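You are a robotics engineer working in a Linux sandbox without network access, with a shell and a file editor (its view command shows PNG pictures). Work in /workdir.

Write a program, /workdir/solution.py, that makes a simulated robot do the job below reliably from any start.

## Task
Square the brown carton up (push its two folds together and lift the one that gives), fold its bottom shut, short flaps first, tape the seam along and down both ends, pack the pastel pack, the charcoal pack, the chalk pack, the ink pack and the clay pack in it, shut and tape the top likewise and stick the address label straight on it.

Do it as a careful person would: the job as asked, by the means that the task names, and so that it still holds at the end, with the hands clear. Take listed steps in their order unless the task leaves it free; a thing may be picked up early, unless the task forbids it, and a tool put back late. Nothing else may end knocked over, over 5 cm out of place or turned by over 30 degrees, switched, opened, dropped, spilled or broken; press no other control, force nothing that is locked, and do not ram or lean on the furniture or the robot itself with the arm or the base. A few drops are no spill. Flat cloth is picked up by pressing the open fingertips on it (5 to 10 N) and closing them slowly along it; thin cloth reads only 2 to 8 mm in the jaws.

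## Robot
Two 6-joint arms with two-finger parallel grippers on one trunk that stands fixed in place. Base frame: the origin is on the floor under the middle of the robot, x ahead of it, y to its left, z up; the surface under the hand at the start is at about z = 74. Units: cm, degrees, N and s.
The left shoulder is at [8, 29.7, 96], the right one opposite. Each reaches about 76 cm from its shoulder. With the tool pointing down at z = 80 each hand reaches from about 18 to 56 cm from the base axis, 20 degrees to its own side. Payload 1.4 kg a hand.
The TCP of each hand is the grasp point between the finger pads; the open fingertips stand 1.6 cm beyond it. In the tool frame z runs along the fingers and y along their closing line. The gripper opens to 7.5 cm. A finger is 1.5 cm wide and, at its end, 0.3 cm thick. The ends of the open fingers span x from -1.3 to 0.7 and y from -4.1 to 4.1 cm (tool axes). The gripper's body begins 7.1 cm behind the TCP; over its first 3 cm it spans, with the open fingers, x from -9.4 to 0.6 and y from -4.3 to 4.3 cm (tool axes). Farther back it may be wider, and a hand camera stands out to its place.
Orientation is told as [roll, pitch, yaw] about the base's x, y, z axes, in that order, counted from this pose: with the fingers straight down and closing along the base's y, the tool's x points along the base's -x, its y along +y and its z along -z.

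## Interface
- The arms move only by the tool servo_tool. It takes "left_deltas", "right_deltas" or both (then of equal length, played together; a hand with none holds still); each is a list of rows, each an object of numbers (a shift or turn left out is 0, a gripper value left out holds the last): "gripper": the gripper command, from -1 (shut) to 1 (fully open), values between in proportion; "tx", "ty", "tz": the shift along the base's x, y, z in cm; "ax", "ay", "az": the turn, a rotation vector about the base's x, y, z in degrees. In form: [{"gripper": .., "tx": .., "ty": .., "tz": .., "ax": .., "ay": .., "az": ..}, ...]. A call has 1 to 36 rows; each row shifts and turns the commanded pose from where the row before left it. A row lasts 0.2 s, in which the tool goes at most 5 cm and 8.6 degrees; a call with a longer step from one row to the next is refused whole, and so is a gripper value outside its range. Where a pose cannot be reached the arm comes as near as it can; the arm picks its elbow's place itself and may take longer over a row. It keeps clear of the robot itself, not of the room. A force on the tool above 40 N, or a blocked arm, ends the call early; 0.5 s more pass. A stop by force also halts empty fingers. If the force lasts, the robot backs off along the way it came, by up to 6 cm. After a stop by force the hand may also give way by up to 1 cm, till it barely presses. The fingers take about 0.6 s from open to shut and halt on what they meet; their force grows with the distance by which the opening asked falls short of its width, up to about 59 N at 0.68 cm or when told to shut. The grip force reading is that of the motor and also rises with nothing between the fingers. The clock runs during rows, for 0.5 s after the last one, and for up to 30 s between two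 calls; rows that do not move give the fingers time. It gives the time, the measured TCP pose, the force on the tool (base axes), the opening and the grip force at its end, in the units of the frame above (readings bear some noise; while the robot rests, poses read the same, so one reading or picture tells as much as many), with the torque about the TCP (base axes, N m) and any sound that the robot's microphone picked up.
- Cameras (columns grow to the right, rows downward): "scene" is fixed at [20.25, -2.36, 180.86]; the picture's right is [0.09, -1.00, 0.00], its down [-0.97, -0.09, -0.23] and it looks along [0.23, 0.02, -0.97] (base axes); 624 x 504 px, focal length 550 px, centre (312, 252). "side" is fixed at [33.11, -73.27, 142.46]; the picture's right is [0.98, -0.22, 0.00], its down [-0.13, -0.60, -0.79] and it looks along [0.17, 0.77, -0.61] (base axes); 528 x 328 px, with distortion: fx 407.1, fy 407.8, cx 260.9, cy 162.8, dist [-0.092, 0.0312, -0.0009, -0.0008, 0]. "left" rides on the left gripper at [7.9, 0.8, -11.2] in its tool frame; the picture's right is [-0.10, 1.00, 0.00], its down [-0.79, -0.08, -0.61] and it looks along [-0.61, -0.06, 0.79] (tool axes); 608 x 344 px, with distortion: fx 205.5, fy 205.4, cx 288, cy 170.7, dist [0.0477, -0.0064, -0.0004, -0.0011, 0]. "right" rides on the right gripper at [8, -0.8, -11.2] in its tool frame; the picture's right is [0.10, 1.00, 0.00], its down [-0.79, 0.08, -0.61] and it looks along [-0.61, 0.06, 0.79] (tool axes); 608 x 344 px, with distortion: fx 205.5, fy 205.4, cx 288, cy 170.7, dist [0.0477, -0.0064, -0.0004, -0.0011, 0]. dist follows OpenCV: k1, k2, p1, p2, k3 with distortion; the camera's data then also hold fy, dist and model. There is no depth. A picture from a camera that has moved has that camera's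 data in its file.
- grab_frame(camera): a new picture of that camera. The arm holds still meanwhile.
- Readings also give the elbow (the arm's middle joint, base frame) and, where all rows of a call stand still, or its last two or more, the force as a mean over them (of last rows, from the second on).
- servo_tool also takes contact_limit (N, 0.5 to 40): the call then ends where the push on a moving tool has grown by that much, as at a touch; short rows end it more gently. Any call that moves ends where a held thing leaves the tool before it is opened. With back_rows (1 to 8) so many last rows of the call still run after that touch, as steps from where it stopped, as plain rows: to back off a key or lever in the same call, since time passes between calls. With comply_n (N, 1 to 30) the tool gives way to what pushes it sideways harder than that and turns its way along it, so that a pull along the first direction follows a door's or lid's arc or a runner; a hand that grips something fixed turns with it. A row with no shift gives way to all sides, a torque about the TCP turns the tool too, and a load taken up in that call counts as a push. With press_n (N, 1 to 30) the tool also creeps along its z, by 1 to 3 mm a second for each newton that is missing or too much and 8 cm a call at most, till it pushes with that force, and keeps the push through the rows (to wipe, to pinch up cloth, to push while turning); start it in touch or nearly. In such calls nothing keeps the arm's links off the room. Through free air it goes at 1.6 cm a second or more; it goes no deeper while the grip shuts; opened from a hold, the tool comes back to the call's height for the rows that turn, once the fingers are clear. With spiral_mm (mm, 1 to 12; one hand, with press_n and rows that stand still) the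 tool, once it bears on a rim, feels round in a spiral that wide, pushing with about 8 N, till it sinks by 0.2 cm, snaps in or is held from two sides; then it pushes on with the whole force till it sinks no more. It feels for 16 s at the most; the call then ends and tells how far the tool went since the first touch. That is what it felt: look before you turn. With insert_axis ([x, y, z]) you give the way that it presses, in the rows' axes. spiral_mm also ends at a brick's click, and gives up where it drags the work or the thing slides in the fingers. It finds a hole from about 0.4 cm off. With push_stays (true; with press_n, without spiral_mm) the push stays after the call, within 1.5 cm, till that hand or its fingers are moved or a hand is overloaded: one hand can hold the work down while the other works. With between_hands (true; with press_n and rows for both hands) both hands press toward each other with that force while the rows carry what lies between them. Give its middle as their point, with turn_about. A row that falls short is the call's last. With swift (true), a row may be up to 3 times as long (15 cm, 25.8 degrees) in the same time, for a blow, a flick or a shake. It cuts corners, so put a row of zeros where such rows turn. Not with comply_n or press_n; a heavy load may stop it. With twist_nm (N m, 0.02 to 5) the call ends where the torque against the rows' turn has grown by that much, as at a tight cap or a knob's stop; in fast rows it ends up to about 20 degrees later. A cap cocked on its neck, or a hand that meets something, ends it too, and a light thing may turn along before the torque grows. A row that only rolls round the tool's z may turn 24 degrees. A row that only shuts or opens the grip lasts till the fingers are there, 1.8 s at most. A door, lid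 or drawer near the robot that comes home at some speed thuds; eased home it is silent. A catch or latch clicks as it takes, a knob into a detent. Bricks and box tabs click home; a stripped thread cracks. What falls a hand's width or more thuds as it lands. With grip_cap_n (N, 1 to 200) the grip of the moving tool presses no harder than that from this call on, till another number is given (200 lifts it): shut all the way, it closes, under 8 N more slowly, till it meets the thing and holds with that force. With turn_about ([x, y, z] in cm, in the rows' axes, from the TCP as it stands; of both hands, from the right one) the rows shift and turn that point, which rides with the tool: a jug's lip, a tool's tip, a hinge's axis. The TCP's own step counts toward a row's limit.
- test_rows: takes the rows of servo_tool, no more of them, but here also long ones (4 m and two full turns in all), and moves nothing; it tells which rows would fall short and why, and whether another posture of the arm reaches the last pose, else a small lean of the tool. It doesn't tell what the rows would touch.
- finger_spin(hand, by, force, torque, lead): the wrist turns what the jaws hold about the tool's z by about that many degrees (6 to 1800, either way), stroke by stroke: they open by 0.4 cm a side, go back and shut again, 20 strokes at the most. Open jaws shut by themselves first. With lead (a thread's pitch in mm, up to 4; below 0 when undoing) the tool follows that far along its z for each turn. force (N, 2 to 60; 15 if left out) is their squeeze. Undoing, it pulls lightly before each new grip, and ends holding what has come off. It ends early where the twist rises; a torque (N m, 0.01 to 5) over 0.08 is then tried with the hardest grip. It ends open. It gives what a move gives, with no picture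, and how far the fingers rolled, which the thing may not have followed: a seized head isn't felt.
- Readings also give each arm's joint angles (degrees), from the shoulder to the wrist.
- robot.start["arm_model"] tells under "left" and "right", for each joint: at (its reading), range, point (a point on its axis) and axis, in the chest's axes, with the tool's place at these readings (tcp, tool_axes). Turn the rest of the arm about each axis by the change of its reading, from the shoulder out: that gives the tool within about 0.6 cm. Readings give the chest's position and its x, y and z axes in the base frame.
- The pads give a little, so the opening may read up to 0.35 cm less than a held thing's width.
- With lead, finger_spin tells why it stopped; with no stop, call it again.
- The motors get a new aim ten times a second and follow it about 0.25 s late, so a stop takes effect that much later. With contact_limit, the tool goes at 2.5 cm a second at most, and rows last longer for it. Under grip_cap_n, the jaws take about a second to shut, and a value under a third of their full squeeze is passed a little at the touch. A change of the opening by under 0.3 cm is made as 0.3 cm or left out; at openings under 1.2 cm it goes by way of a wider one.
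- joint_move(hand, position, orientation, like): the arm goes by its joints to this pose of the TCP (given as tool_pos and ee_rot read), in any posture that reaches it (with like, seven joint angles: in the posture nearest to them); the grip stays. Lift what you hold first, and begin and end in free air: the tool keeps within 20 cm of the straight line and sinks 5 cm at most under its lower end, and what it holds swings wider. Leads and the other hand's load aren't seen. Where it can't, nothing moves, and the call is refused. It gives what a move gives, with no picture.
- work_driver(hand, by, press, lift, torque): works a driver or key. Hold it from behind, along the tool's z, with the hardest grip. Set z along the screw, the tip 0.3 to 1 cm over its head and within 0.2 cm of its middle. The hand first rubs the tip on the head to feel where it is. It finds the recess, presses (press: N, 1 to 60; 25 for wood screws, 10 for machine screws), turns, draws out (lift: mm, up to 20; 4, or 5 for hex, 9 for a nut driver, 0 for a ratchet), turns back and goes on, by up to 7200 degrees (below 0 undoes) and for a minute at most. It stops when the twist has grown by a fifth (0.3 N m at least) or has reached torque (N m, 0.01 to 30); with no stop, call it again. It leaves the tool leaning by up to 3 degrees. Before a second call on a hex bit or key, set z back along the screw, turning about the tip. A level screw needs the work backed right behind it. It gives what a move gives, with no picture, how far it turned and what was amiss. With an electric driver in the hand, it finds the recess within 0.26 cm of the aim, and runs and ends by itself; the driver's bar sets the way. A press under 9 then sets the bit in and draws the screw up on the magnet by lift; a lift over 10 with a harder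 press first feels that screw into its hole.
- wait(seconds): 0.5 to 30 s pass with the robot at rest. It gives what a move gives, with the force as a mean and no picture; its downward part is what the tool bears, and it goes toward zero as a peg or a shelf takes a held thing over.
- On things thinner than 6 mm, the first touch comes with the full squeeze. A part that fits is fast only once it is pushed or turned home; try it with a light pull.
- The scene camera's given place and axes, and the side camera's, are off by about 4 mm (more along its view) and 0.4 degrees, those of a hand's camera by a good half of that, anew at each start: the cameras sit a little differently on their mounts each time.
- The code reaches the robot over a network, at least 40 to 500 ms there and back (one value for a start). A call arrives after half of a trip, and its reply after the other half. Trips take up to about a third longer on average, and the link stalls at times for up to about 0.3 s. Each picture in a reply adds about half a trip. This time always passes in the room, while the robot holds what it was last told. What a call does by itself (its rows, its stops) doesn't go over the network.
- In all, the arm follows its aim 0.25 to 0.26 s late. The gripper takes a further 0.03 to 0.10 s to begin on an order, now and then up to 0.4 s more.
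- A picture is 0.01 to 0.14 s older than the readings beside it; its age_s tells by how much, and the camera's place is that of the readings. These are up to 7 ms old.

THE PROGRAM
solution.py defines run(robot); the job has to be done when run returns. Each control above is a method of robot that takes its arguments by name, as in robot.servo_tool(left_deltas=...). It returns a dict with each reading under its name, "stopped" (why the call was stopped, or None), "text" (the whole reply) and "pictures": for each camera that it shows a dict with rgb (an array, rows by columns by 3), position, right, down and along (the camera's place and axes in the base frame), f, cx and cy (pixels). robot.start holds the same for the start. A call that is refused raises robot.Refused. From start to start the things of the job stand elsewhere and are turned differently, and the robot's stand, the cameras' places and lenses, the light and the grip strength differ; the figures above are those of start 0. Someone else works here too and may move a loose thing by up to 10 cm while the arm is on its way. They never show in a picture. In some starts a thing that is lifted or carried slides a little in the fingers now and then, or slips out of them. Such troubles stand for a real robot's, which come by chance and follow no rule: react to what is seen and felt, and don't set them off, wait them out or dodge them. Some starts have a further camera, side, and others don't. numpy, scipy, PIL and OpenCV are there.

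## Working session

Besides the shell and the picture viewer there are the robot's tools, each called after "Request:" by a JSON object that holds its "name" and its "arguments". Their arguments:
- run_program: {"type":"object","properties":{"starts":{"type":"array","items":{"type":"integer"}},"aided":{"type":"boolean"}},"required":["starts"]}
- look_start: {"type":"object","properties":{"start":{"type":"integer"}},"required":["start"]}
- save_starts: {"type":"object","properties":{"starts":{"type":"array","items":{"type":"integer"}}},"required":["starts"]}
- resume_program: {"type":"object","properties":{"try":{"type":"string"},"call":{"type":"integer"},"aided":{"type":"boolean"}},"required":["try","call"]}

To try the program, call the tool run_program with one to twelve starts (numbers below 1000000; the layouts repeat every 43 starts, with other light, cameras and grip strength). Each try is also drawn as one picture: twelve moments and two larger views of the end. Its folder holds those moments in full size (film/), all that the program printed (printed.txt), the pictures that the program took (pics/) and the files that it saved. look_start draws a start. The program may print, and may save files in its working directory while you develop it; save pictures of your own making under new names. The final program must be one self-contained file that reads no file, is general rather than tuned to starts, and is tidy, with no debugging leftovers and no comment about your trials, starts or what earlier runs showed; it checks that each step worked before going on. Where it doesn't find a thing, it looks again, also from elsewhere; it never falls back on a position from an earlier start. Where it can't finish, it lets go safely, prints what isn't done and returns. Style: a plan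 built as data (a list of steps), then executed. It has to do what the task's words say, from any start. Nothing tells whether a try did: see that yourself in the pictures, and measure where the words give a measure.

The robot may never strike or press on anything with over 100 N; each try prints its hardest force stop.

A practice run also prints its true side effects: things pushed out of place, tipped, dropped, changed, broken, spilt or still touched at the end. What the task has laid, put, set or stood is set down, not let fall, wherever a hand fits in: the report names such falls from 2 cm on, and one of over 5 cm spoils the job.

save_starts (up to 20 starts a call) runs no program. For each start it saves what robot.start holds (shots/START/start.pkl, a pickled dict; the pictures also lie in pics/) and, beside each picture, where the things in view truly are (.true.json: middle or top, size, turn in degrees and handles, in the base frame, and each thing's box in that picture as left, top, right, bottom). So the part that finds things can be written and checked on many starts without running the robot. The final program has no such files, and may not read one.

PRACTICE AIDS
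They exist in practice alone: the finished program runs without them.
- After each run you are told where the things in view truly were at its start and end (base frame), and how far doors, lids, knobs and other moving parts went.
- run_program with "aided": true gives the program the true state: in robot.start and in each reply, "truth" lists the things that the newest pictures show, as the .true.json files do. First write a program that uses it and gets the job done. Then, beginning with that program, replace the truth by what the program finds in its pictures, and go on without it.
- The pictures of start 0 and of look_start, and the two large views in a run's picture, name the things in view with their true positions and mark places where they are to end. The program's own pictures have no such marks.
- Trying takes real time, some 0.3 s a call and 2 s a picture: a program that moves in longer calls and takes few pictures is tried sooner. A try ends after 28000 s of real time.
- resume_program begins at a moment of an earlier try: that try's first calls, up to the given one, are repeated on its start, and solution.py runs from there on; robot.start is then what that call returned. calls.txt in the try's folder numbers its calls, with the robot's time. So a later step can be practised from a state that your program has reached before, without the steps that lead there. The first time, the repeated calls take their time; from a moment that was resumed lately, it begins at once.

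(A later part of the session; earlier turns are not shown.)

```bash
cd /workdir; cat parts/p4_job.py parts/p7_tape.py
```

```text
# ---------------------------------------------------------------- looking round

TIP = vec(0, 0, 1.6)
PARKED = {"left": (vec(11, 11, 99), turn(Z, -80) @ DOWN), "right": (vec(11, -47, 99), turn(Z, -80) @ DOWN)}
ASIDE = (vec(30, 28, 97), turn(Z, -40) @ DOWN)
# Joint angles, the same for both arms: high ones to search from, and unlike ones that show how far the joints are off.
LOOKOUTS = np.array([(0, 0, 82, 86, 90, 0), (25, 12, 72, 84, 90, -5), (15, -18, 100, 84, 90, 35)])
POSTURES = np.array([(-7, 41, 75, 75, 38, 0), (8, 17, 103, 34, 62, 67), (43, 24, 84, 55, 72, 89), (55, 25, 92, 68, 117, 41),
                     (20, 7, 117, 46, 91, 37), (34, -4, 134, 25, 113, -20), (29, 12, 112, 65, 95, -75), (21, 31, 77, 61, 91, -35)])
LASTING_ERRORS, PASSING_ERRORS = vec(1.5, 1.5, 1.5, 2.5, 2.5, 2.5, 1.2, 1.2, 0.8), vec(0.25, 0.25, 0.25, 0.6, 0.6, 0.5, 0.1, 0.1, 0.1)


def leaning(towards, lean, roll=0):
    """Tool axes with the fingers leant from straight down towards a heading; unrolled, the camera is underneath."""
    return turn(Z, towards) @ turn(Y, -lean) @ DOWN @ turn(Z, roll)


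def margin(hand, *poses):
    return inverse(hand, *stacked(poses))[1].min()


def footprint(place, size, z=TABLE + 1):
    """Points that cover a thing's outline at a height."""
    return on(place, [(x * size[0], y * size[1], 0) for x in np.linspace(-0.5, 0.5, 5) for y in (-0.5, 0, 0.5)], z)


class Job(Rig):
    """The robot with what it knows of the things."""

    def __init__(self, robot):
        super().__init__(robot)
        self.front, self.work, self.places = None, None, {}
        self.crease, self.flaps, self.grasp, self.anchors = BOTTOM_UP, dict.fromkeys(FLAPS, 0), None, set()
        self.solids["wall"] = block((50, 47, 110), (90, 5, 60))
        self.solids["things"] = block((60, 0, TABLE), (45, 70, 8))

    def picture(self, camera):
        return self.call("grab_frame", camera=camera)["pictures"][camera]

    def view(self, camera="scene"):
        picture = self.picture(camera)
        return View(picture, self, compose(self.pose(camera), undo(self.read_pose(camera))) if camera in SIDE else UNMOVED)

    def views(self, name):
        """Looks at a thing: first as the arms are, then with them out of the way, then from elsewhere."""
        yield self.view()
        self.park(*[hand for hand in SIDE if not len(self.load[hand])])
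        yield self.view()
        if "side" in self.robot.start["pictures"]:
            yield self.view("side")
        hand = "right" if name in ("gun", "label") else "left"
        for q in LOOKOUTS:
            if not len(self.load[hand]) and self.clearance(hand, q) > 2:
                self.travel(hand, forward(hand, q)[:2], hold=2)
                yield self.view(hand)

    def park(self, *hands):
        for hand in hands:
            if norm(self.aim[hand][0] - PARKED[hand][0]) > 3:
                self.travel(hand, PARKED[hand])

    def room(self, hand, poses, width=0, ignore=()):
        """The least joint margin and the least gap of an arm at these poses."""
        q, margins = inverse(hand, *stacked(poses))
        return margins.min(), self.clearance(hand, q, width, ignore, other=False).min() if margins.min() > 0 else 0

    def gap(self, points, *ignore):
        return min(block_distance(solid, points).min() for name, solid in self.solids.items() if not name.startswith(("table", *ignore)))

    def note(self, name, place):
        """Keeps a thing's place, and its bulk as something to keep clear of."""
        self.places[name] = place
        if name in PACKS:
            self.solids[name] = standing(place, PACKS[name][1])
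        elif name == "flat":
            self.solids["carton"] = standing(place, (37.5, 25, 1.2))
        elif name == "tube":
            self.solids["carton"] = standing(place, (23.5, 25, 15.8))
        elif name == "carton":
            self.solids["carton"] = standing(place, (22.8, 15.8, self.crease + LID - TABLE + FLAP * cos(min(self.flaps.values()))))
        elif name == "label":
            self.solids["feeder"] = standing((*on(place, (2.6, 0, 0))[:2], place[2]), (12, 12, LABEL_Z - TABLE))
        elif name == "gun":
            self.solids["gun handle"] = standing((*on(place, (1, 0, 0))[:2], place[2]), (14, 2.4, 4.5))
            for yaw in (0, 60, 120):
                self.solids[f"gun roll {yaw}"] = standing((*on(place, ROLL)[:2], yaw), (9.8, 5.6, 5.6))
            self.solids["gun nose"] = standing((*on(place, (21, -2, 0))[:2], place[2]), (7.5, 5.5, 5.8))

    def forget(self, name):
        self.solids = {key: solid for key, solid in self.solids.items() if not key.startswith(name)}

    def on_table(self, spot):
        return self.front < spot[0] < self.front + 55 and -25 < spot[1] < 55 and all(
            block_distance(self.solids[name], at_height(spot, TABLE + 2)) > -1 for name in ("wall", "board", "carton") if name in self.solids)

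    def seek(self, view, name):
        """Looks for a thing in one picture, and notes it. Tells whether it was seen."""
        if name in PACKS:
            view.blank(*[(centre, rotation, half + 0.8) for key, (centre, rotation, half) in self.solids.items() if key.startswith(("feeder", "gun"))])
            place = find_pack(view, name, self.on_table)
        elif name == "tube":
            place = find_brown(view, tube_shape, self.places[name], 0.5)
        elif name == "carton":
            place = find_brown(view, lambda values: carton_shape(values, self.crease, self.flaps), self.places[name])
        elif name == "label":
            place = find_label(view)
        else:
            place = {"flat": find_flat, "gun": find_gun}[name](view, self.places.get(name))
        dbg(self, "seek", name, place)
        if place is not None:
            self.note(name, place)
        return place is not None

    def find(self, name):
        if not any(self.seek(view, name) for view in self.views(name)):
            raise Failed(f"the {name} is nowhere to be seen")
        return self.places[name]

    def seek_near(self, name):
        """Looks at a pack with the left hand's camera, else from elsewhere. Tells how far it is from where it was."""
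        known = self.places[name]
        place = find_pack(self.view("left"), name, around(known, 15))
        dbg(self, "seek near", name, place)
        if place is None:
            self.find(name)
            return np.inf
        self.note(name, place)
        return norm((place - known)[:2])

    def moved(self, name, by=1.5):
        """Looks again as the arms are, and tells whether a thing is no longer where it was."""
        known = self.places[name]
        return self.seek(self.view(), name) and max(norm((self.places[name] - known)[:2]), abs(self.places[name][2] - known[2]) / 5) > by


class Sighting:
    """A hand camera's picture, which tells how far the outlines of things on the mat lie from where they should."""

    def __init__(self, hand, pose, view):
        self.hand, self.view, self.q = hand, view, inverse(hand, *pose)[0]
        self.mount = compose(undo(pose), (view.origin, view.axes))
        mat, hidden = (view.colours == COLOURS.index("mat")).astype(np.uint8), view.colours == HIDDEN
        mat = cv2.morphologyEx(cv2.morphologyEx(mat, cv2.MORPH_OPEN, np.ones((3, 3))), cv2.MORPH_CLOSE, np.ones((3, 3)))
        hidden[[0, -1]] = hidden[:, [0, -1]] = True
        mat = mat[tuple(distance_transform_edt(hidden, return_indices=True)[1])] > 0
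        self.inside = cv2.GaussianBlur(np.where(mat, distance_transform_edt(mat) - 0.5, 0.5 - distance_transform_edt(~mat)), (0, 0), 1)
        self.free = distance_transform_edt(~hidden)

    def sample(self, image, points, errors):
        """A picture's values at points, for an arm with these errors."""
        self.view.origin, self.view.axes = compose(truly(self.hand, self.q, errors), self.mount)
        return map_coordinates(image, self.view.project(points).T[::-1], order=1, mode="nearest")

    def misses(self, solids, errors):
        """How far inside the mat the solids' outlines lie, in pixels, and how that grows with each error."""
        parts = [corners(solid) for solid in solids]
        points = np.vstack([np.linspace(part[i], part[i ^ bit], int(norm(part[i] - part[i ^ bit]) / 1.2) + 2)[1:-1]
                            for part in parts for i in range(8) for bit in (1, 2, 4) if i & bit])
        points = points[(self.sample(self.free, points, errors) > 3) & (self.view.depth(points) > 3)]
        points = points[self.sample(cv2.distanceTransform(self.view.outline(parts), cv2.DIST_L2, 3), points, errors) < 1.1]
        slopes = [self.sample(self.inside, points, errors + step) - self.sample(self.inside, points, errors - step) for step in np.eye(9) / 10]
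        return self.sample(self.inside, points, errors), 5 * np.array(slopes).T


def fit_errors(sightings, flat, packs):
    """How far an arm's joints and place are off, and the share of the outlines that then fits.

    Each posture has errors of its own besides, from play and sag.
    """
    spread = np.r_[LASTING_ERRORS, np.tile(PASSING_ERRORS, len(sightings))]
    values, pick = np.zeros(len(spread)), np.eye(len(spread)).reshape(-1, 9, len(spread))
    for scale in np.geomspace(12, 1, 16):
        normal, pull, fitting = np.diag(spread ** -2), -values / spread ** 2, []
        for each, mix in zip(sightings, pick[0] + pick[1:]):
            misses, slopes = each.misses(flat + packs * int(scale < 6), mix @ values)
            weighted = (slopes @ mix).T / (1 + (misses / scale) ** 2) ** 2 / (2 * scale) ** 2
            normal, pull = normal + weighted @ slopes @ mix, pull - weighted @ misses
            fitting += list(abs(misses) < 2)
        values += np.linalg.solve(normal, pull)
    return values[:9], sum(fitting) / max(len(fitting), 200)


def calibrate(job, hand):
    """Looks at the things in several postures, and so learns where a hand truly is."""
    sightings = []
    for q in POSTURES:
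        job.travel(hand, forward(hand, q)[:2], width=0, hold=2)
        picture = job.picture(hand)
        sightings.append(Sighting(hand, job.read_pose(hand), View(picture, job)))
    job.park(hand)
    errors, fitting = fit_errors(sightings, flat_panels(job.places["flat"]), [job.solids[name] for name in PACKS])
    dbg(job, "errors", errors, 100 * fitting)
    if job.moved("flat", 0.8) or fitting < 0.35:
        raise Failed(f"the {hand} hand's pictures do not agree with the scene camera's")
    job.errors[hand] = errors
    job.aim[hand] = job.corrected(hand, job.asked[hand])


def choose_work_place(job):
    """The spot where the carton can turn freely, in good reach and with room for the gun's nose at its right end."""
    def cost(spot):
        outline = np.vstack([footprint((*spot, yaw), (22.8, 15.8)) for yaw in (90, 120, TAPING_YAW)])
        nose = on((*spot, TAPING_YAW), [(s, 0, 5) for s in (-14, -17)], TABLE)
        return (norm((spot - (40.5, 0)) * (1, 0.7)) + 4 * max(0, job.front + 9.5 - spot[0])
                + 4 * max(0, 2 - job.gap(outline, "carton", "mount", "gun", *PACKS)) + 4 * max(0, 3 - job.gap(nose, "carton", "gun", *PACKS)))

    return min((vec(x, y) for x in np.arange(39, 44, 0.5) for y in np.arange(-2, 2.6, 0.5)), key=cost)


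def survey(job):
    """Finds the room and all the things."""
    job.park(*SIDE)
    view = job.view()
    job.front, solids = find_room(view)
    job.solids.update(solids)
    for name in [name for name in ("flat", "label", "gun", *PACKS) if not job.seek(view, name)]:
        job.find(name)
    job.forget("things")
    job.places["gun home"], job.work = job.places["gun"], choose_work_place(job)
    dbg(job, "work", job.work, job.front)


# ---------------------------------------------------------------- the tape gun; a grasp is the hand's pose in the gun's axes

PLAIN = (vec(1.5, 0, -0.8), DOWN)
REVERSED = (vec(5, 0, -0.8), turn(Y, -25) @ np.diag([1.0, -1.0, -1.0]))
GUN_BALLS = np.array([(*ROLL, 5.5), (23.3, -3, 1.3, 1.8), (23.3, -3, -1.3, 1.8), (19.5, 0, 0, 2.7)] + [(x, 0, 0, 1.5) for x in (-5, -2, 1, 4)])


def gun_grip(place, grasp, up=0):
    return compose((at_height(place, GUN_Z + up), turn(Z, place[2])), grasp)


def in_hand(grasp, points):
    return (points - grasp[0]) @ grasp[1]


def carrying(pose, grasp, weight=4.5, force=0 * Z):
    """The aim that makes up for the gun's weight and pushes its roller with a force."""
    loads = ((GUN_WEIGHT_AT, weight * Z), (ROLLER, force))
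    q = sum(inverse("right", *pushing("right", pose, in_hand(grasp, spot), load))[0] for spot, load in loads) - inverse("right", *pose)[0]
    return forward("right", np.clip(q, JOINT_LOW + 1, JOINT_HIGH - 1))[:2]


def take_gun(job, grasp):
    job.find("gun")
    for _ in range(3):
        known = job.places["gun"]
        job.travel("right", gun_grip(known, grasp, 6), width=6, hold=2)
        if not job.seek(job.view("right"), "gun"):
            job.seek(job.view(), "gun")
        if norm((job.places["gun"] - known)[:2]) < 2.5:
            break
    over, pose = (gun_grip(job.places["gun"], grasp, up) for up in (4, 0))
    if margin("right", over, pose) < 0:
        over, pose = (gun_grip((*job.places["gun"][:2], known[2]), grasp, up) for up in (4, 0))
    job.line("right", over, hold=1)
    job.settle("right", over[0], 0.3, 1)
    job.shift("right", -4 * Z, speed=1.5, hold=1)
    job.settle("right", pose[0], 0.25)
    job.grip("right", 0, grip_cap_n=200)
    dbg(job, "gun taken", job.width("right"), "truth")
    if not 1.7 < job.width("right") < 2.7:
        raise Failed("the fingers missed the gun's handle")
    job.forget("gun")
    job.grasp, job.load["right"] = grasp, np.c_[in_hand(grasp, GUN_BALLS[:, :3]), GUN_BALLS[:, 3]]
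    job.line("right", *[carrying(shifted(pose, up * Z), grasp) for up in (2.5, 7)], speed=1.5)
    dbg(job, "lifted", "gun")


def put_gun(job, place):
    job.travel("right", carrying(gun_grip(place, job.grasp, 7), job.grasp))
    job.line("right", carrying(gun_grip(place, job.grasp, 2.5), job.grasp), speed=1.5)
    job.line("right", gun_grip(place, job.grasp, 0.2), speed=0.6, hold=1)
    job.grip("right", 6)
    job.load["right"] = NO_LOAD
    job.note("gun", place)
    job.line("right", gun_grip(place, job.grasp, 7))


def choose_gun_place(job):
    """A place beside the work where the gun lies turned so far that the hand can take it either way round."""
    def cost(place):
        centres = on(place, GUN_BALLS[:, :3], GUN_Z)
        gap = min((block_distance(job.solids[name], centres) - GUN_BALLS[:, 3]).min() for name in ("cloth", "feeder"))
        gap = min(gap, (norm(centres[:, :2] - job.work) - GUN_BALLS[:, 3]).min() - 16, centres[0, 0] - job.front - 4, place[0] - job.front,
                  *[(block_distance(solid, centres) - GUN_BALLS[:, 3]).min() - 2.5 for solid in (job.solids["carton"], lying)])
        return 0.1 * norm((place - job.places["gun home"]) * (1, 1, 0.3)) + 3 * max(0, 3 - gap)

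    def strain(place):
        rooms = [job.room("right", [gun_grip(place, grasp, up) for up in (0, 8)], 6, ("table", "gun")) for grasp in (PLAIN, REVERSED)]
        return sum(0.5 * max(0, 14 - joints) + 3 * max(0, 1.5 - gap) for joints, gap in rooms)

    best, least, lying = None, np.inf, block(lying_spot(job) - 6 * Y, (12.5, 12, 16))
    places = [vec(x, y, yaw) for x in range(20, 54, 2) for y in range(-52, -24, 2) for yaw in range(25, 95, 7)]
    for value, place in sorted(((cost(place), place) for place in places), key=lambda item: item[0]):
        if value < least and value + strain(place) < least:
            best, least = place, value + strain(place)
    dbg(job, "gun place", best, least, cost(best))
    return best


def turn_gun(job):
    """Lays the gun so that the hand can take it the way that taping needs."""
    job.places["gun rest"] = choose_gun_place(job)
    take_gun(job, PLAIN)
    put_gun(job, job.places["gun rest"])


def return_gun(job):
    home = job.places["gun home"]
    take_gun(job, PLAIN)
    put_gun(job, home)
    job.park("right")
    error = job.find("gun") - home
    if norm(error[:2]) > 3 or abs(wrap(error[2])) > 15:
        raise Failed("the gun is not back at its place")


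def seam_pose(job, up, s=8.2):
    along = axes(job.places["carton"])[0]
    return placing(FACE, at_height(job.places["carton"], job.crease + LID + up) + s * along, frame(-sin(40) * along - cos(40) * Z, along))


def hold_seam(job):
    """Presses both long flaps flat with the open fingers of the left hand."""
    for _ in range(3):
        job.travel("left", seam_pose(job, 8), width=OPEN, hold=1)
        if not job.moved("carton"):
            break
    job.line("left", seam_pose(job, 4.5), hold=1)
    job.settle("left", seam_pose(job, 4.5)[0])
    for up, force, width in ((3, 6, OPEN), (2, 10, 6), (1, 13, 4.5), (0, 18, 4)):
        job.line("left", pushing("left", seam_pose(job, up), FACE, -force * Z), width=width, speed=1)
    dbg(job, "seam", job.spot("left", FACE)[2] - job.crease - LID, "truth")
    if abs(job.spot("left", FACE)[2] - job.crease - LID) > 2:
        raise Failed("the long flaps would not lie flat")
    brown, count = job.view().share([footprint(job.places["carton"], (6, 9), job.crease + LID)], "brown", "orange", "white")
    dbg(job, "lid", 100 * brown, count)
    if count > 100 and brown < 0.8:
        raise Failed("a long flap stayed open")
    job.flaps = dict.fromkeys(FLAPS, 90)
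    job.note("carton", job.places["carton"])
    job.moved("carton")


class Roller:
    """Guides the gun's roller in the plane of the seam: s along it from the carton's middle, up from the lid."""

    def __init__(self, job):
        self.job, self.aside = job, 0
        self.origin = at_height(job.places["carton"], job.crease + LID)
        self.along, self.across = axes(job.places["carton"])

    def aim(self, s, up, tilt, ahead=0, lift=0):
        point = self.origin + s * self.along + up * Z + self.aside * self.across
        gun = placing(ROLLER, point, frame(-self.across, -cos(tilt) * self.along - sin(tilt) * Z))
        return carrying(compose(gun, REVERSED), REVERSED, 2.5, ahead * self.along + lift * Z)

    def go(self, *steps, speed=0.8):
        """Goes through steps of (s, up, the gun's tilt, force ahead, force up), and tells where the roller is."""
        self.job.line("right", *[self.aim(*step) for step in steps], speed=speed, spin=4)
        at = self.job.spot("right", in_hand(REVERSED, ROLLER)) - self.origin
        self.aside = np.clip(self.aside - 0.5 * at @ self.across, -2.5, 2.5)
        dbg(self.job, "roller", vec(*steps[-1]), vec(at @ self.along, at[2], at @ self.across), "roller")
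        return at @ self.along, at[2]


def tape_up_first_end(job, roller):
    job.travel("right", roller.aim(-17.5, -2.5, 70), hold=2)
    low = -8.7 - roller.go((-17, -2.5, 70))[1]
    wall, up = roller.go((-16, low, 70), (-12.6, low, 70, 3), (-12.6, low, 70, 7))
    for height in np.arange(up + 2, 5, 1.2):
        s, up = roller.go((wall, height, 70, 5 if up < -2.5 else 3.5, 3))
        if s > wall + 1:
            break
    roller.go((wall + 2.2, 1.2, 68, 0, -1), (wall + 2.2, 1.2, 68, 0, -5))
    for s in np.linspace(wall + 2.2, -4.5, 4)[1:]:
        roller.go((s, 1.2, 66, 0.5, -5))


def anchor_pose(job, up, aside=2.5):
    return placing(TIP, on(job.places["carton"], (-3, -aside, 0.4 + up), job.crease + LID), leaning(268, 62, -60))


def tape_down_second_end(job, roller):
    job.line("left", seam_pose(job, 0.3), seam_pose(job, 3, 10), seam_pose(job, 4, 15), speed=1.5)
    job.shift("left", vec(3, 14, 0))
    for s in (-1, 2.5, 6):
        roller.go((s, 1.2, 60 - 2 * s, 0.5, -5))
    job.travel("left", anchor_pose(job, 3), width=0, hold=1)
    job.settle("left", anchor_pose(job, 3)[0], 0.3, 1)
    job.line("left", anchor_pose(job, 0), pushing("left", anchor_pose(job, 0), TIP, -18 * Z), speed=0.9)
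    edge, level = roller.go((7, 1.2, 38, 0, -5))
    for goal in np.arange(7.8, 17, 0.8):
        s, up = roller.go((goal, 1.2, 38, 0, -5))
        if up < level - 1:
            break
        edge = s
    for up in (-0.7, 0, 0.7):
        if roller.go((edge + 1.6, level + up, 38))[1] > level - 2.8:
            break
    for up, force in ((-2.1, 4), (-2.1, 9), (-3.5, 10), (-5.2, 10), (-6.8, 10)):
        if roller.go((edge + 0.9, level + up, 38, -force))[1] > level - 0.8:
            raise Failed("the roller slipped back over the edge")
    roller.go((edge + 0.9, -5.5, 55, -7))
    roller.go((edge + 2.5, -5, 57))
    job.line("left", anchor_pose(job, 0), anchor_pose(job, 3, 6), speed=2)
    job.travel("left", ASIDE)
    roller.go((edge + 3, 4, 50), (edge - 3, 8, 45), speed=2)


def tape(job):
    take_gun(job, REVERSED)
    job.find("carton")
    hold_seam(job)
    roller = Roller(job)
    tape_up_first_end(job, roller)
    tape_down_second_end(job, roller)
    put_gun(job, job.places["gun rest"])
    job.find("carton")


def contrast(view, centre, along, across):
    """How far the colour of a spot differs from the card on both sides of it; nothing is known of a hidden spot."""
    tones = []
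    for aside in (0, -5, 5):
        seen = view.outline([centre + aside * across + np.array([(0.6 * a * along + b * across) for a in (-1, 1) for b in (-1, 1)])]) > 0
        seen &= view.colours != HIDDEN
        tones.append(np.log(np.median(view.rgb[seen], 0) + 4) if seen.sum() > 5 else np.full(3, np.nan))
    return norm(tones[0] - (tones[1] + tones[2]) / 2)


def check_tape(job):
    """Looks along the seam, and with the hands' cameras down both ends."""
    place, ends = job.find("carton"), Ends(job, 56, 0, 0)
    (along, across), top, found = axes(place), at_height(place, job.crease + LID), {}
    for hand, side in SIDE.items():
        job.travel(hand, ends.pose(hand, place, job.crease + 2, 10, 4), width=0, hold=1)
        view = job.view(hand)
        found[f"{hand} end"] = [contrast(view, top + side * HALF_LONG * along - down * Z, Z, across) for down in (1.8, 3, 4.2)]
        dbg(job, hand, vec(*[100 * contrast(view, top + side * HALF_LONG * along - down * Z, Z, across) for down in range(1, 10)]).round())
    view = job.view()
    found["seam"] = [contrast(view, top + s * along, along, across) for s in range(-9, 10, 2)]
    dbg(job, "tape", 100 * vec(*found["seam"]))
    for name, contrasts in found.items():
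        if np.any(np.array(contrasts) < 0.1):
            raise Failed(f"the tape does not cover the {name}", back=3)
```

```bash
cd /workdir; cat parts/p8_packs.py parts/p9_plan.py; cat dev/dv.py; cat dev/lg.sh; cat dev/ed.py
```

```text
# ---------------------------------------------------------------- the packs

PAD = vec(-0.3, 0, 0.9)
# Two stacks in the middle, clear of the short flaps' swing: how far across, the height of what is beneath, and the turn.
BERTHS = {"pastel": (3.7, 74.8, 0), "charcoal": (-3.7, 74.8, 0), "chalk": (-3.7, 77, 0), "ink": (3.7, 77.2, 0), "clay": (-3, 79.8, 90)}


def pack_pose(top, yaw, pitch=0, roll=0):
    return placing(PAD, top - Z, turn(Z, yaw) @ turn(X, roll) @ turn(Y, -pitch) @ DOWN)


def pack_opening(name):
    return min(PACKS[name][1][1] + 2.6, OPEN)


def pack_grasp(job, name, place):
    """The most upright (yaw, pitch, roll) with which the left hand can take a pack, if there is one."""
    top = at_height(place, TABLE + PACKS[name][1][2])
    grasps = [(place[2] + flip, pitch, roll) for pitch in (0, 5, -5, 10, -10, 15, -15) for roll in (0, 5, -5, 10, -10) for flip in (0, 180)]
    for grasp in sorted(grasps, key=lambda g: abs(g[1]) + 2 * abs(g[2])):
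        pose = pack_pose(top, *grasp)
        joints, gap = job.room("left", [pose, backed(pose, 5)], pack_opening(name), (name, "table"))
        if joints > 4 and gap > 0.4:
            return grasp
    return None


def drag(job, name):
    """Draws a pack, with a fingertip on its top, to where it can be taken and is out of the way."""
    place, size = job.places[name], PACKS[name][1]
    goals = []
    for x in np.arange(job.front + 7, 60, 2):
        for y in range(-6, 44, 2):
            way = [footprint(place + f * vec(x - place[0], y - place[1], 0), size) for f in np.linspace(0.3, 1, 6)]
            if 24 < norm(vec(x, y) - arm_base("left")[:2]) < 47 and norm(way[-1][:, :2] - job.work).min() > 16:
                cost = norm(place[:2] - (x, y)) + 8 * max(0, 3.5 - job.gap(way[-1], name))
                goals.append((cost + 12 * max(0, 1 - job.gap(np.vstack(way), name)), x, y))
    top, outward = at_height(place, TABLE + size[2]), heading(at_height(place, 0) - arm_base("left"))

    def free(pose):
        joints, gap = job.room("left", [pose, shifted(pose, 3 * Z)], 0, (name,))
        return joints > 5 and gap > 0.4

    holds = [placing(TIP, top - inward * turn(Z, outward) @ X, leaning(outward + aside, lean, roll)) for inward in (0, 1.2)
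             for lean in (10, 20, 30, 40, 47, 54, 60, 66) for aside in (0, 30, -30, 70) for roll in (0, 90, -90)]
    holds = [pose for pose in holds if free(pose)]
    for _, x, y in sorted(goals)[:80] if holds else ():
        way = vec(x - place[0], y - place[1], 0)
        start = next((pose for pose in holds if free(shifted(pose, way))), None)
        if start and pack_grasp(job, name, place + way):
            job.travel("left", shifted(start, 3 * Z), width=0, hold=1)
            if job.seek_near(name) > 1.5:
                return
            start = shifted(start, (job.places[name] - place) * (1, 1, 0) - 0.3 * unit(way))
            end = shifted(start, way + unit(way))
            job.settle("left", start[0] + 3 * Z, 0.3, 1)
            job.line("left", start, pushing("left", start, TIP, -5 * Z), speed=0.6)
            job.line("left", *[pushing("left", pose, TIP, 2 * unit(way) - 5 * Z) for pose in (start, end)], speed=1.5, hold=1)
            job.line("left", end, shifted(end, 4 * Z), speed=1.5)
            dbg(job, "dragged", name, place, way, np.degrees(np.arccos(-start[1][2, 2])))
            job.note(name, place + way)
            job.seek_near(name)
            return
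    raise Failed(f"the {name} pack cannot be drawn near")


def clear_work_place(job):
    for name in PACKS:
        for _ in range(3):
            if norm(footprint(job.places[name], PACKS[name][1])[:, :2] - job.work).min() < 12.5:
                drag(job, name)


def seize(job, name):
    """Takes a pack from the table, having looked at it from close by."""
    size, pose = PACKS[name][1], None
    for _ in range(8):
        grasp = pack_grasp(job, name, job.places[name])
        if grasp is None:
            pose = drag(job, name)
            continue
        looked, pose = pose, pack_pose(at_height(job.places[name], TABLE + size[2]), *grasp)
        if looked and norm(looked[0] - pose[0]) < 1.5 and norm(turn_between(looked[1], pose[1])) < 20:
            break
        job.travel("left", backed(pose, 4.5), width=pack_opening(name), hold=2)
        job.seek_near(name)
    else:
        raise Failed(f"the {name} pack cannot be reached")
    over = backed(pose, 2.8)
    job.line("left", shifted(over, job.aim["left"][0] - job.pose("left")[0]), speed=1.5, hold=1)
    job.settle("left", over[0], 0.2)
    job.shift("left", pose[0] - over[0], speed=0.6, hold=1)
    job.settle("left", pose[0], 0.35, 1)
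    job.grip("left", 0, grip_cap_n=12)
    if abs(job.width("left") - size[1]) > 0.5:
        raise Failed(f"the fingers missed the {name} pack")
    place = find_pack(job.view("left"), name, around(job.places[name], 6))
    point, rotation = job.pose("left")
    offset = 0 if place is None else (at_height(place, point[2]) - point - rotation @ PAD) @ unit(rotation[:, 0] * (1, 1, 0))
    dbg(job, "seized", name, grasp, job.width("left"), offset, "pack")
    job.forget(name)
    job.load["left"] = np.array([(x * size[0], 0, size[2] / 2, 2.8) for x in (-0.25, 0.25)])
    job.line("left", backed(job.aim["left"], 5), speed=2)
    return np.clip(offset, -1, 1)


def reachable(pose):
    """The pose, tipped away from the left shoulder as far as the arm needs to reach it."""
    axis = np.cross(pose[0] - arm_base("left"), Z)
    tipped = [placing(PAD, pose[0] + pose[1] @ PAD, turn(axis, angle) @ pose[1]) for angle in range(0, 40, 2)]
    return next((option for option in tipped if margin("left", option) > 3), tipped[-1])


def stow(job, name, offset):
    """Lowers the pack in the hand to its berth. The hand's body goes in first, then its camera."""
    size, (aside, floor, twist) = PACKS[name][1], BERTHS[name]
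    top, roll = floor + size[2], 0 if twist else 10 * np.sign(aside)

    def pose(s, b, z, rolled=0):
        place = job.places["carton"]
        along, across = axes(place)
        return reachable(pack_pose(at_height(place, z) + s * along + b * across, place[2] + twist - 180, 0, rolled))

    entry, s = ((0, aside), 0) if twist else ((1.5, 0.3 * aside), np.clip(-offset, -0.8, 0.4))
    for _ in range(3):
        job.travel("left", pose(*entry, 94.5 + size[2]), hold=1)
        if not job.moved("carton"):
            break
    job.line("left", pose(*entry, 91), pose(*entry, 86.5), speed=2, hold=1)
    job.settle("left", pose(*entry, 86.5)[0], 0.3, 1)
    lag = (job.aim["left"][0] - job.pose("left")[0]) * (1, 1, 0)
    way = [] if twist else [pose(*entry, 84.2), pose(-0.8, entry[1], 83.6), pose(s, aside, max(82, top + 1.3), roll)]
    way.append(pose(s, aside, top + 1.2, roll))
    job.line("left", *[shifted(step, lag) for step in way], speed=1.2, spin=5, hold=1)
    job.settle("left", way[-1][0], 0.3, 1)
    job.shift("left", -1.5 * Z, speed=0.7, hold=1)
    high = job.pose("left")[0][2] - way[-1][0][2] + 1.2
    dbg(job, "stowed", name, high, job.force("left"), "pack")
    if high < 1.8:
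        job.grip("left", size[1] + 0.9)
        job.load["left"] = NO_LOAD
    out = backed((job.pose("left")[0], way[-1][1]), 3.2)
    job.line("left", out, *([] if twist else [pose(-0.3, entry[1], max(84, top + 3.5))]), pose(*entry, 87), pose(*entry, 97), speed=2)
    if high >= 1.8:
        raise Failed("the hand did not get down into the carton")


def pack(job, name):
    job.find(name)
    job.find("carton")
    stow(job, name, seize(job, name))
    job.travel("left", ASIDE)
    carton = job.find("carton")
    place = find_pack(job.view(), name, around(carton, 9), BERTHS[name][1])
    dbg(job, "berth", name, None if place is None else (at_height(place, 0) - at_height(carton, 0)) @ np.array(axes(carton)).T, "pack")
    job.places[name] = place


# ---------------------------------------------------------------- the label

LABEL_YAW, LABEL_ASIDE = 80, -2.8


def label_pose(edge, yaw, depth, pitch, skew):
    """The pose that holds a label so deep from the middle of its near edge, with the hand skewed in the label's plane."""
    ahead = turn(Z, yaw) @ X
    rotation = frame(cos(pitch) * ahead - sin(pitch) * Z, -Z) @ turn(Z, 90) @ turn(Y, skew)
    return placing(0.8 * Z, edge + (depth - 0.8) * ahead, rotation)


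def take_label(job):
    """Draws the label off its feeder by the end that stands over. Tells the hand's skew."""
    place = job.find("label")
    edge, ahead = on(place, (-LABEL[0] / 2, 0, 0), LABEL_Z), turn(Z, place[2]) @ X
    lid = on(job.places["carton"], (-LABEL[0] / 2, 0, 2), UPRIGHT)

    def mark(skew):
        poses = [label_pose(edge, place[2], depth, 28, skew) for depth in (-2, 1.7)]
        joints, gap = job.room("right", poses, 4.5, ("feeder",))
        return min(joints, margin("right", label_pose(lid, LABEL_YAW, 1.7, 30, skew)), 12) + 3 * min(gap, 2) - 0.1 * abs(skew)

    skew = max(range(-35, 36, 5), key=mark)
    before, at = (label_pose(edge, place[2], depth, 28, skew) for depth in (-2, 1.7))
    job.travel("right", before, width=4.5, hold=1)
    job.settle("right", before[0])
    job.shift("right", at[0] - before[0], speed=1, hold=1)
    job.settle("right", at[0])
    job.grip("right", 0, grip_cap_n=200)
    job.line("right", shifted(at, 9 * (Z - ahead)), speed=1, hold=1)
    job.load["right"] = np.array([(x, 0, z, 1.5) for x in (-2.5, 2.5) for z in (3, 7, 10)])
    dbg(job, "label taken", skew, mark(skew), job.width("right"), "label")
    return skew


def stick_label(job):
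    skew = take_label(job)
    place, top = job.find("carton"), UPRIGHT + LID
    along, across = axes(place)
    centre = at_height(place, top) + LABEL_ASIDE * across

    def held(s, up):
        return label_pose(centre + s * along + up * Z, place[2], 1.7, 30, skew)

    def finger(s, up, b=0):
        return placing(TIP, centre + s * along + b * across + up * Z, leaning(-60, 40))

    def press(s, b=0):
        job.line("left", finger(s, 1.5, b), speed=1.5)
        job.line("left", finger(s, 0, b), pushing("left", finger(s, 0, b), TIP, -8 * Z), speed=1, hold=3)

    job.travel("right", held(-3.5, 10), hold=1)
    job.settle("right", held(-3.5, 10)[0])
    job.line("right", held(-3.5, 6.5), held(-5.2, 3.5), held(-5.7, 1.2), speed=1, hold=1)
    job.settle("right", held(-5.7, 1.2)[0], 0.3, 1)
    job.load["right"] = NO_LOAD
    dbg(job, "label down", "label")
    job.travel("left", finger(4, 4), width=0, hold=1)
    press(4)
    job.line("right", held(-5.7, 1.8), width=1.6, hold=3)
    job.line("right", held(-8.5, 2.2), speed=0.6)
    job.line("right", held(-12.5, 3), held(-16, 6), speed=1.5)
    job.line("left", finger(4, 2))
    for s, b in ((1.3, 0), (-1.3, 0), (-4, 0)):
        press(s, b)
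        job.line("left", finger(s, 2, b))
    job.line("left", finger(-4, 8))
    job.park(*SIDE)
    dbg(job, "label stuck", find_label(job.view(), top, place), "label")


# ---------------------------------------------------------------- the plan

PLAN = [
    ("look round", survey),
    *[(f"learn where the {hand} hand is", calibrate, hand) for hand in SIDE],
    ("clear the work place", clear_work_place),
    ("lay the gun ready", turn_gun),
    ("square the carton up", square),
    ("stand it bottom up", stand_up),
    *[(f"fold the bottom's {name} short flap", fold, name) for name in ("right", "left")],
    ("fold the bottom's far long flap", fold, "far"),
    ("fold the bottom's near long flap", fold_last),
    ("turn the bottom to the gun", steer, TAPING_YAW),
    ("tape the bottom", tape),
    ("turn the carton back", steer, 90),
    ("check the bottom's tape", check_tape),
    ("turn it over", turn_over),
    *[(f"pack the {name} pack", pack, name) for name in PACKS],
    *[(f"fold the top's {name} short flap", fold, name) for name in ("right", "left")],
    ("fold the top's far long flap", fold, "far"),
    ("fold the top's near long flap", fold_last),
    ("turn the top to the gun", steer, TAPING_YAW),
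    ("tape the top", tape),
    ("turn the top to the label", steer, LABEL_YAW),
    ("check the top's tape", check_tape),
    ("stick the label on", stick_label),
    ("put the gun back", return_gun),
]
"""dev layer: loads the parts into one namespace, adds logging, truth and checkpoints"""
import glob, pickle, os, sys, time
for _f in sorted(glob.glob('/workdir/parts/p*.py')): exec(compile(open(_f).read(),_f,'exec'),globals())
np.set_printoptions(precision=2,suppress=True,linewidth=220)
V=vec
class DRig(Job):
    def __init__(s,robot,n=0):
        Job.__init__(s,robot); s.n=n; s.truth={}; s.k=0; s.heed(robot.start); s.log=[]; s.tag=''
    def __getstate__(s): return {k:v for k,v in s.__dict__.items() if k!='robot'}
    def heed(s,r):
        for t in r.get('truth') or []: s.truth[t['name']]=t
        if r.get('pictures'):
            s.last={t['name']:t for t in r.get('truth') or []}; s.aided=bool(s.truth)
            if 'scene' in r['pictures'] and s.last:
                c,yaw,_,_=true_carton(s,s.last)
                if c is not None and yaw==yaw: s.true_box=V(*c[:2],yaw)
    def call(s,control,**kw):
        s.n+=1; r=Rig.call(s,control,**kw); s.heed(r)
        for l in r.get('text','').split('\n'):
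            if any(w in l.lower() for w in ('sound','heard','micro')): print('   SOUND [%d]'%s.n,l[:200])
        if control=='servo_tool' and 'out of reach' in r['text']: print('   !! [%d]'%s.n,[l[:200] for l in r['text'].split('\n') if 'out of reach' in l])
        elif r.get('stopped') and 'contact_limit' not in kw:
            print('   !! [%d]'%s.n,r['stopped'][:110])
            for h in SIDE: s.show(h)
        return r
    def route(s,h,goal,width,ignore):
        w=Rig.route(s,h,goal,width,ignore); q=np.array([np.interp(np.linspace(0,3,31),range(4),j) for j in w.T]).T; c=s.clearance(h,q,width,ignore)
        if c[3:-3].min()<2: print('   route',h,'[%d] clearance'%s.n,c[::3].round(1))
        return w
    def show(s,h,tag=''):
        p,R=s.pose(h); q,m=inverse(h,*s.aim[h])
        print(f"[{s.n}] {tag} {h[0]} t{s.reading['clock']} p{p.round(1)} e{(p-s.aim[h][0]).round(1)} r{turn_between(s.aim[h][1],R).round(0)} m{m:.0f} F{s.force(h)} w{s.width(h)}")
    def pic(s,cam,name=''):
        r=s.call('grab_frame',camera=cam); P=r['pictures'][cam]; s.k+=1; name=f'p{s.k:03d}_{name}_{cam}'
        cv2.imwrite(name+'.png',P['rgb'][:,:,::-1])
        pickle.dump(dict(P=P,r={k:v for k,v in s.reading.items() if k not in('pictures','arm_model')},truth=r.get('truth'),aim=dict(s.aim),errors=s.errors,places=dict(s.places),n=s.n),open(name+'.pkl','wb'))
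        return P
    def picture(s,camera): return s.pic(camera,s.tag)
    def save(s,name,extra=None):
        pickle.dump((s,extra),open(f'ck_{name}.pkl','wb')); print('CHECKPOINT',name,'call',s.n,'t',s.reading['clock'])
    def box(s,tag='',cam='scene'):
        r=s.call('grab_frame',camera=cam); T={t['name']:t for t in r['truth']}
        W={k:V(*T[n]['centre']) for k,n in (('f','brown carton'),('b','brown carton back wall'),('l','brown carton left wall'),('r','brown carton right wall')) if n in T}
        ax=[T[n]['axis'] for n in T if n.endswith('wall')]
        fl=' '.join('%s%s%d'%(k[13],k.split()[3][0],round(t['now'])) for k,t in sorted(T.items()) if k.endswith('flap') and abs(t['now'])>1.5)
        c=(W['f']+W['b'])/2 if 'f' in W and 'b' in W else (W['l']+W['r'])/2 if 'l' in W and 'r' in W else None
        yaw=T['brown carton']['yaw']%180 if 'brown carton' in T else None
        if tag is not None: print(tag,'c',None if c is None else c.round(1),'yaw',yaw,'axis',ax[:1],'shear',s.truth['brown carton left wall']['now'],fl,'F',s.force('left').round(),s.force('right').round())
        return c,yaw
    def world(s):
        for k,t in s.truth.items():
            if k.endswith('pack') or k in('red tape gun','label feeder'):
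                s.solids[k.split()[-2] if 'gun' not in k else 'gun']=block(t['centre'],V(*t['size'])/2,turn(Z,t['yaw']))
def old(robot,path):
    sys.path.insert(0,'/workdir/dev'); o=pickle.load(open('/workdir/runs/'+path,'rb'))
    s=DRig.__new__(DRig); s.robot=type('R',(),{'start':o.r}); Rig.__init__(s,s.robot); s.robot=robot; s.aim=dict(o.cmd); s.n=o.n; s.truth=o.truth; s.k=0; return s
def resume(robot,path):
    s,extra=pickle.load(open('/workdir/runs/'+path,'rb')); s.robot=robot; s.k=0; return s,extra
import contextlib, traceback
@contextlib.contextmanager
def logged():
    with open('log.txt','w',buffering=1) as f, contextlib.redirect_stdout(f):
        try: yield
        except Exception: traceback.print_exc(file=f)
def true_place(g,k):
    t=g.truth.get({'label':'address label','gun':'red tape gun','flat':'brown carton'}.get(k,k+' pack'))
    if t is None: return None
    if k=='gun': return V(*t['handles'][0][:2],t['yaw'])
    if k=='flat': return V(*(V(*t['centre'])+7.5*V(cos(t['yaw']),sin(t['yaw']),0))[:2],t['yaw']+180)
    return V(*t['centre'][:2],t['yaw']+90)
def err(g,k,p=None):
    t=true_place(g,k); p=g.places.get(k) if p is None else p
    return None if t is None or p is None else V(*(p-t)[:2],wrap(p[2]-t[2],180)).round(1)
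def true_carton(g,T):
    W={k:V(*T[n]['centre']) for k,n in (('f','brown carton'),('b','brown carton back wall'),('l','brown carton left wall'),('r','brown carton right wall')) if n in T}
    c=(W['f']+W['b'])/2 if 'f' in W and 'b' in W else (W['l']+W['r'])/2 if 'l' in W and 'r' in W else None
    sh=g.truth.get('brown carton left wall',{}).get('now',90); yaw=T['brown carton']['yaw']%180 if 'brown carton' in T else np.nan
    fl=' '.join('%s%s%d'%(k[13],k.split()[3][0],round(t['now'])) for k,t in sorted(T.items()) if k.endswith('flap') and abs(t['now'])>2.5)
    return c,yaw,sh,fl
def fmt(a): return '%.1f'%a if isinstance(a,(float,np.floating)) else str(a.round(1)) if isinstance(a,np.ndarray) else str([fmt(x) for x in a]).replace("'",'') if isinstance(a,(list,tuple)) else str(a)
def dbg(g,*a):
    if not isinstance(g,DRig): return
    key=a[-1] if isinstance(a[-1],str) and a[-1] in('truth','roller','pack','label','gun') and len(a)>1 else None; s=' '.join(fmt(x) for x in (a[:-1] if key else a)); x=''
    try:
        if a[0] in('seek','seek near') and a[2] is not None:
            if a[1] in('carton','tube'):
                c,yaw,sh,fl=true_carton(g,g.last)
                if c is not None: x='err %s shear %d %s'%(fmt(V(*(a[2][:2]-c[:2]),wrap(a[2][2]-yaw,180))),sh,fl)
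            elif a[1] in('label','gun','flat',*PACKS): x='err %s'%err(g,a[1],a[2])
        if key and g.aided:
            g.call('grab_frame',camera='right' if key in('roller','gun') else 'scene'); T=g.last
            if key=='truth': c,yaw,sh,fl=true_carton(g,T); x='| c %s yaw %.0f shear %.0f %s'%(fmt(c),yaw,sh,fl)
            if key=='roller' and 'red tape gun' in T:
                p=g.true_box; t,B=axes(p); G=T['red tape gun']; H=V(*G['handles'][0])-V(*p[:2],g.crease+LID); d=V(*G['centre'])-V(*G['handles'][0])
                z=complex(d@t,d[2]); z=z/abs(z)*np.sqrt(max(9.51**2-(d@B)**2,1))*np.exp(1j*np.radians(18.9))*23.76/9.51
                x='| true '+fmt(V(H@t+z.real,H[2]+z.imag,H@B+2.5*d@B,np.degrees(np.angle(-z))-8.47))
            if key=='gun':
                G=T['red tape gun']; P=compose(g.pose('right'),undo(g.grasp)); H=(V(*G['handles'][0])-P[0])@P[1]; C=(V(*G['centre'])-P[0])@P[1]; x='| handle %s centre-handle %s'%(fmt(H),fmt(C-H))
            if key in('pack','label'):
                if key=='pack': g.call('grab_frame',camera='left')
                t=g.truth[a[1]+' pack' if key=='pack' else 'address label']; p=g.true_box; A,B=axes(p); d=V(*t['centre'])-V(*p[:2],0)
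                x='| s %.1f b %.1f z %s yaw %d tilt %d'%(d@A,d@B,t['foot_top_z'],wrap(t['yaw']+90-p[2],180),t['tilt'])
        if key=='roller': x+=' F '+fmt(g.force('right'))
    except Exception as e: x='?'+repr(e)
    print('[%d t%d]'%(g.n,g.reading['clock']),s,x)
def run_plan(g,first=0,last=99):
    """dev executor: no retries, a checkpoint after each step"""
    for i,(words,step,*args) in list(enumerate(PLAN))[first:last+1]:
        g.tag='s%02d'%i; print('=====',i,words); step(g,*args); g.save('%02d'%i)
def auto(robot,run,ck):
    return resume(robot,'%s_%s/ck_%02d.pkl'%(run,os.path.basename(os.getcwd()).split('_')[1],ck))[0]
#!/bin/bash
# lg.sh run [from-step] [to-step]
for d in /workdir/runs/$1*; do echo "--- $(basename $d)"; sed -n "/===== ${2:-[0-9]*} /,/===== ${3:-99} /p" $d/log.txt | grep -v -E "^ +(File|\^|~|try|g=|raise|g\.tag|route|return|job\.|self\.)|CHECK|Traceback" | sed -E 's/ +/ /g; s/\[ /[/g' | cut -c1-${W:-150}; done
def sub(f,a,b,c=1):
    import glob
    p=glob.glob('/workdir/parts/%s*.py'%f[:2])[0]; s=open(p).read(); assert s.count(a)>=1,(f,a); open(p,'w').write(s.replace(a,b) if c==0 else s.replace(a,b,c))
```

```bash
cd /workdir; W=170 dev/lg.sh 101_start10 9 11 | head -60; W=170 dev/lg.sh 099_start39 9 12 | head -50
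```

```text
--- 101_start10
===== 9 fold the bottom's far long flap
[157 t301] far 25 34 5.5 0.4 9 0.0 -0.4 | c [39. -0.5 86.8] yaw 106 shear 91 bb3 fb20 lb91 rb97
[159 t302] far 44 42 4.7 0.2 7.9 -0.0 -0.6 | c [38.8 -0.6 86.8] yaw 106 shear 91 bb3 fb26 lb91 rb97
[161 t304] far 52 46 4.4 0.1 8.2 0.2 -0.7 | c [38.8 -0.6 86.8] yaw 106 shear 91 bb4 fb29 ft-3 lb91 rb97
[163 t305] far 56 49 4.2 0.1 8.9 0.4 -0.7 | c [38.8 -0.5 86.8] yaw 106 shear 91 bb4 fb31 ft-3 lb91 rb97
[165 t306] far 59 52 3.8 0.2 9.8 0.5 -0.7 | c [38.8 -0.5 86.8] yaw 106 shear 91 bb4 fb32 ft-3 lb91 rb97
[167 t308] far 62 56 3.5 0.3 10.5 0.5 -0.7 | c [38.8 -0.6 86.8] yaw 106 shear 91 bb4 fb34 ft-3 lb91 rb97
[169 t309] far 65 59 3.1 0.4 11.3 0.5 -0.7 | c [38.8 -0.6 86.8] yaw 106 shear 91 bb4 fb34 ft-3 lb91 rb97
[171 t311] far 65 60 3.0 0.5 11.9 0.5 -0.7 | c [38.8 -0.6 86.8] yaw 106 shear 91 bb4 fb35 ft-3 lb91 rb97
[175 t319] bent [71.9 2.8 0.5] | c [38.4 -0.6 86.7] yaw 104 shear 91 bb4 fb41 ft-4 lb91 rb97
===== 10 fold the bottom's near long flap
[178 t325] seek carton None 
[186 t339] near 25 63 9.9 1.0 9 0.0 3.1 | c [36.7 -0.5 86.7] yaw 112 shear 87 fb22 lb91 rb96
[189 t347] bent [63.5 10.2 1.1] | c [37.5 -0.7 86.6] yaw 112 shear 87 fb22 lb91 rb96
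 else: g=auto(robot,'090',8); run_plan(g,9,99)
 bender.finish(bent)
dv.Failed: the near flap did not bend far enough
--- 099_start39
===== 9 fold the bottom's far long flap
[159 t278] far 25 33 4.7 0.3 9 0.0 -0.5 | c [38.8 -1.5 86.7] yaw 106 shear 92 fb24 lb98 rb93
[161 t279] far 43 38 4.7 0.3 8.0 0.3 -0.9 | c [38.5 -1.6 86.7] yaw 106 shear 92 bb3 fb28 lb98 rb93
[163 t280] far 48 41 4.6 0.3 8.6 0.5 -1.0 | c [38.4 -1.6 86.7] yaw 106 shear 92 bb3 fb30 ft-3 lb98 rb93
[165 t281] far 51 42 4.6 0.2 9.5 0.5 -1.0 | c [38.4 -1.6 86.7] yaw 106 shear 92 bb3 fb31 ft-3 lb98 rb93
[167 t282] far 52 48 4.6 0.2 10.6 0.5 -1.0 | c [38.4 -1.5 86.7] yaw 106 shear 92 bb3 fb40 ft-3 lb98 rb93
[169 t283] far 58 63 4.7 0.2 11.0 0.5 -1.0 | c [38.4 -1.6 86.7] yaw 106 shear 92 bb3 fb60 ft-3 lb98 rb93
[173 t291] flat 0.2 | c [38.8 -1.5 86.7] yaw 105 shear 92 fb90 lb98 rb93
===== 10 fold the bottom's near long flap
[175 t294] seek carton [39. -1.2 105.7 93.2] err [0.1 0.3 0.7] shear 92 fb52 lb98 rb93
[180 t302] backed [0.8 0.2 -0.4] | c [38.9 -1.5 86.8] yaw 105 shear 92 fb53 lb98 rb93
[186 t311] near 25 27 5.9 -0.1 9 0.0 0.3 | c [39.2 -1.7 86.6] yaw 112 shear 87 bb26 fb54 lb98 rb93
[188 t313] near 37 39 5.8 -0.2 8.7 -0.1 0.3 | c [39.2 -1.8 86.6] yaw 112 shear 87 bb39 fb54 lb98 rb93
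[190 t314] near 49 49 5.7 -0.2 8.5 -0.3 0.2 | c [39.2 -1.8 86.6] yaw 112 shear 87 bb49 fb54 lb98 rb93
[192 t316] near 59 58 4.7 -0.1 8.5 -0.7 0.2 | c [39.2 -1.8 86.6] yaw 112 shear 87 bb58 fb54 lb98 rb93
[194 t317] near 65 62 4.1 -0.0 8.7 -0.7 0.2 | c [39.2 -1.8 86.6] yaw 112 shear 87 bb62 fb54 lb98 rb93
[199 t326] flat 0.3 | c [40. -1.4 86.6] yaw 112 shear 87 bb75 bt-4 fb52 lb98 rb93
===== 11 turn the bottom to the gun
[201 t328] seek carton [39.7 -1.5 111.5 87.6] err [-0.3 0.2 -0.5] shear 87 bb43 fb52 lb98 rb93
[204 t337] seek carton [39.7 -1.4 110.9 88.4] err [-0.3 0.2 -1.1] shear 87 bb43 fb52 lb98 rb93
[211 t348] seek carton [41.6 1.1 151.9 87.8] err [-0.3 0.1 -1.1] shear 87 bb43 fb52 lb98 rb93
===== 12 tape the bottom
```

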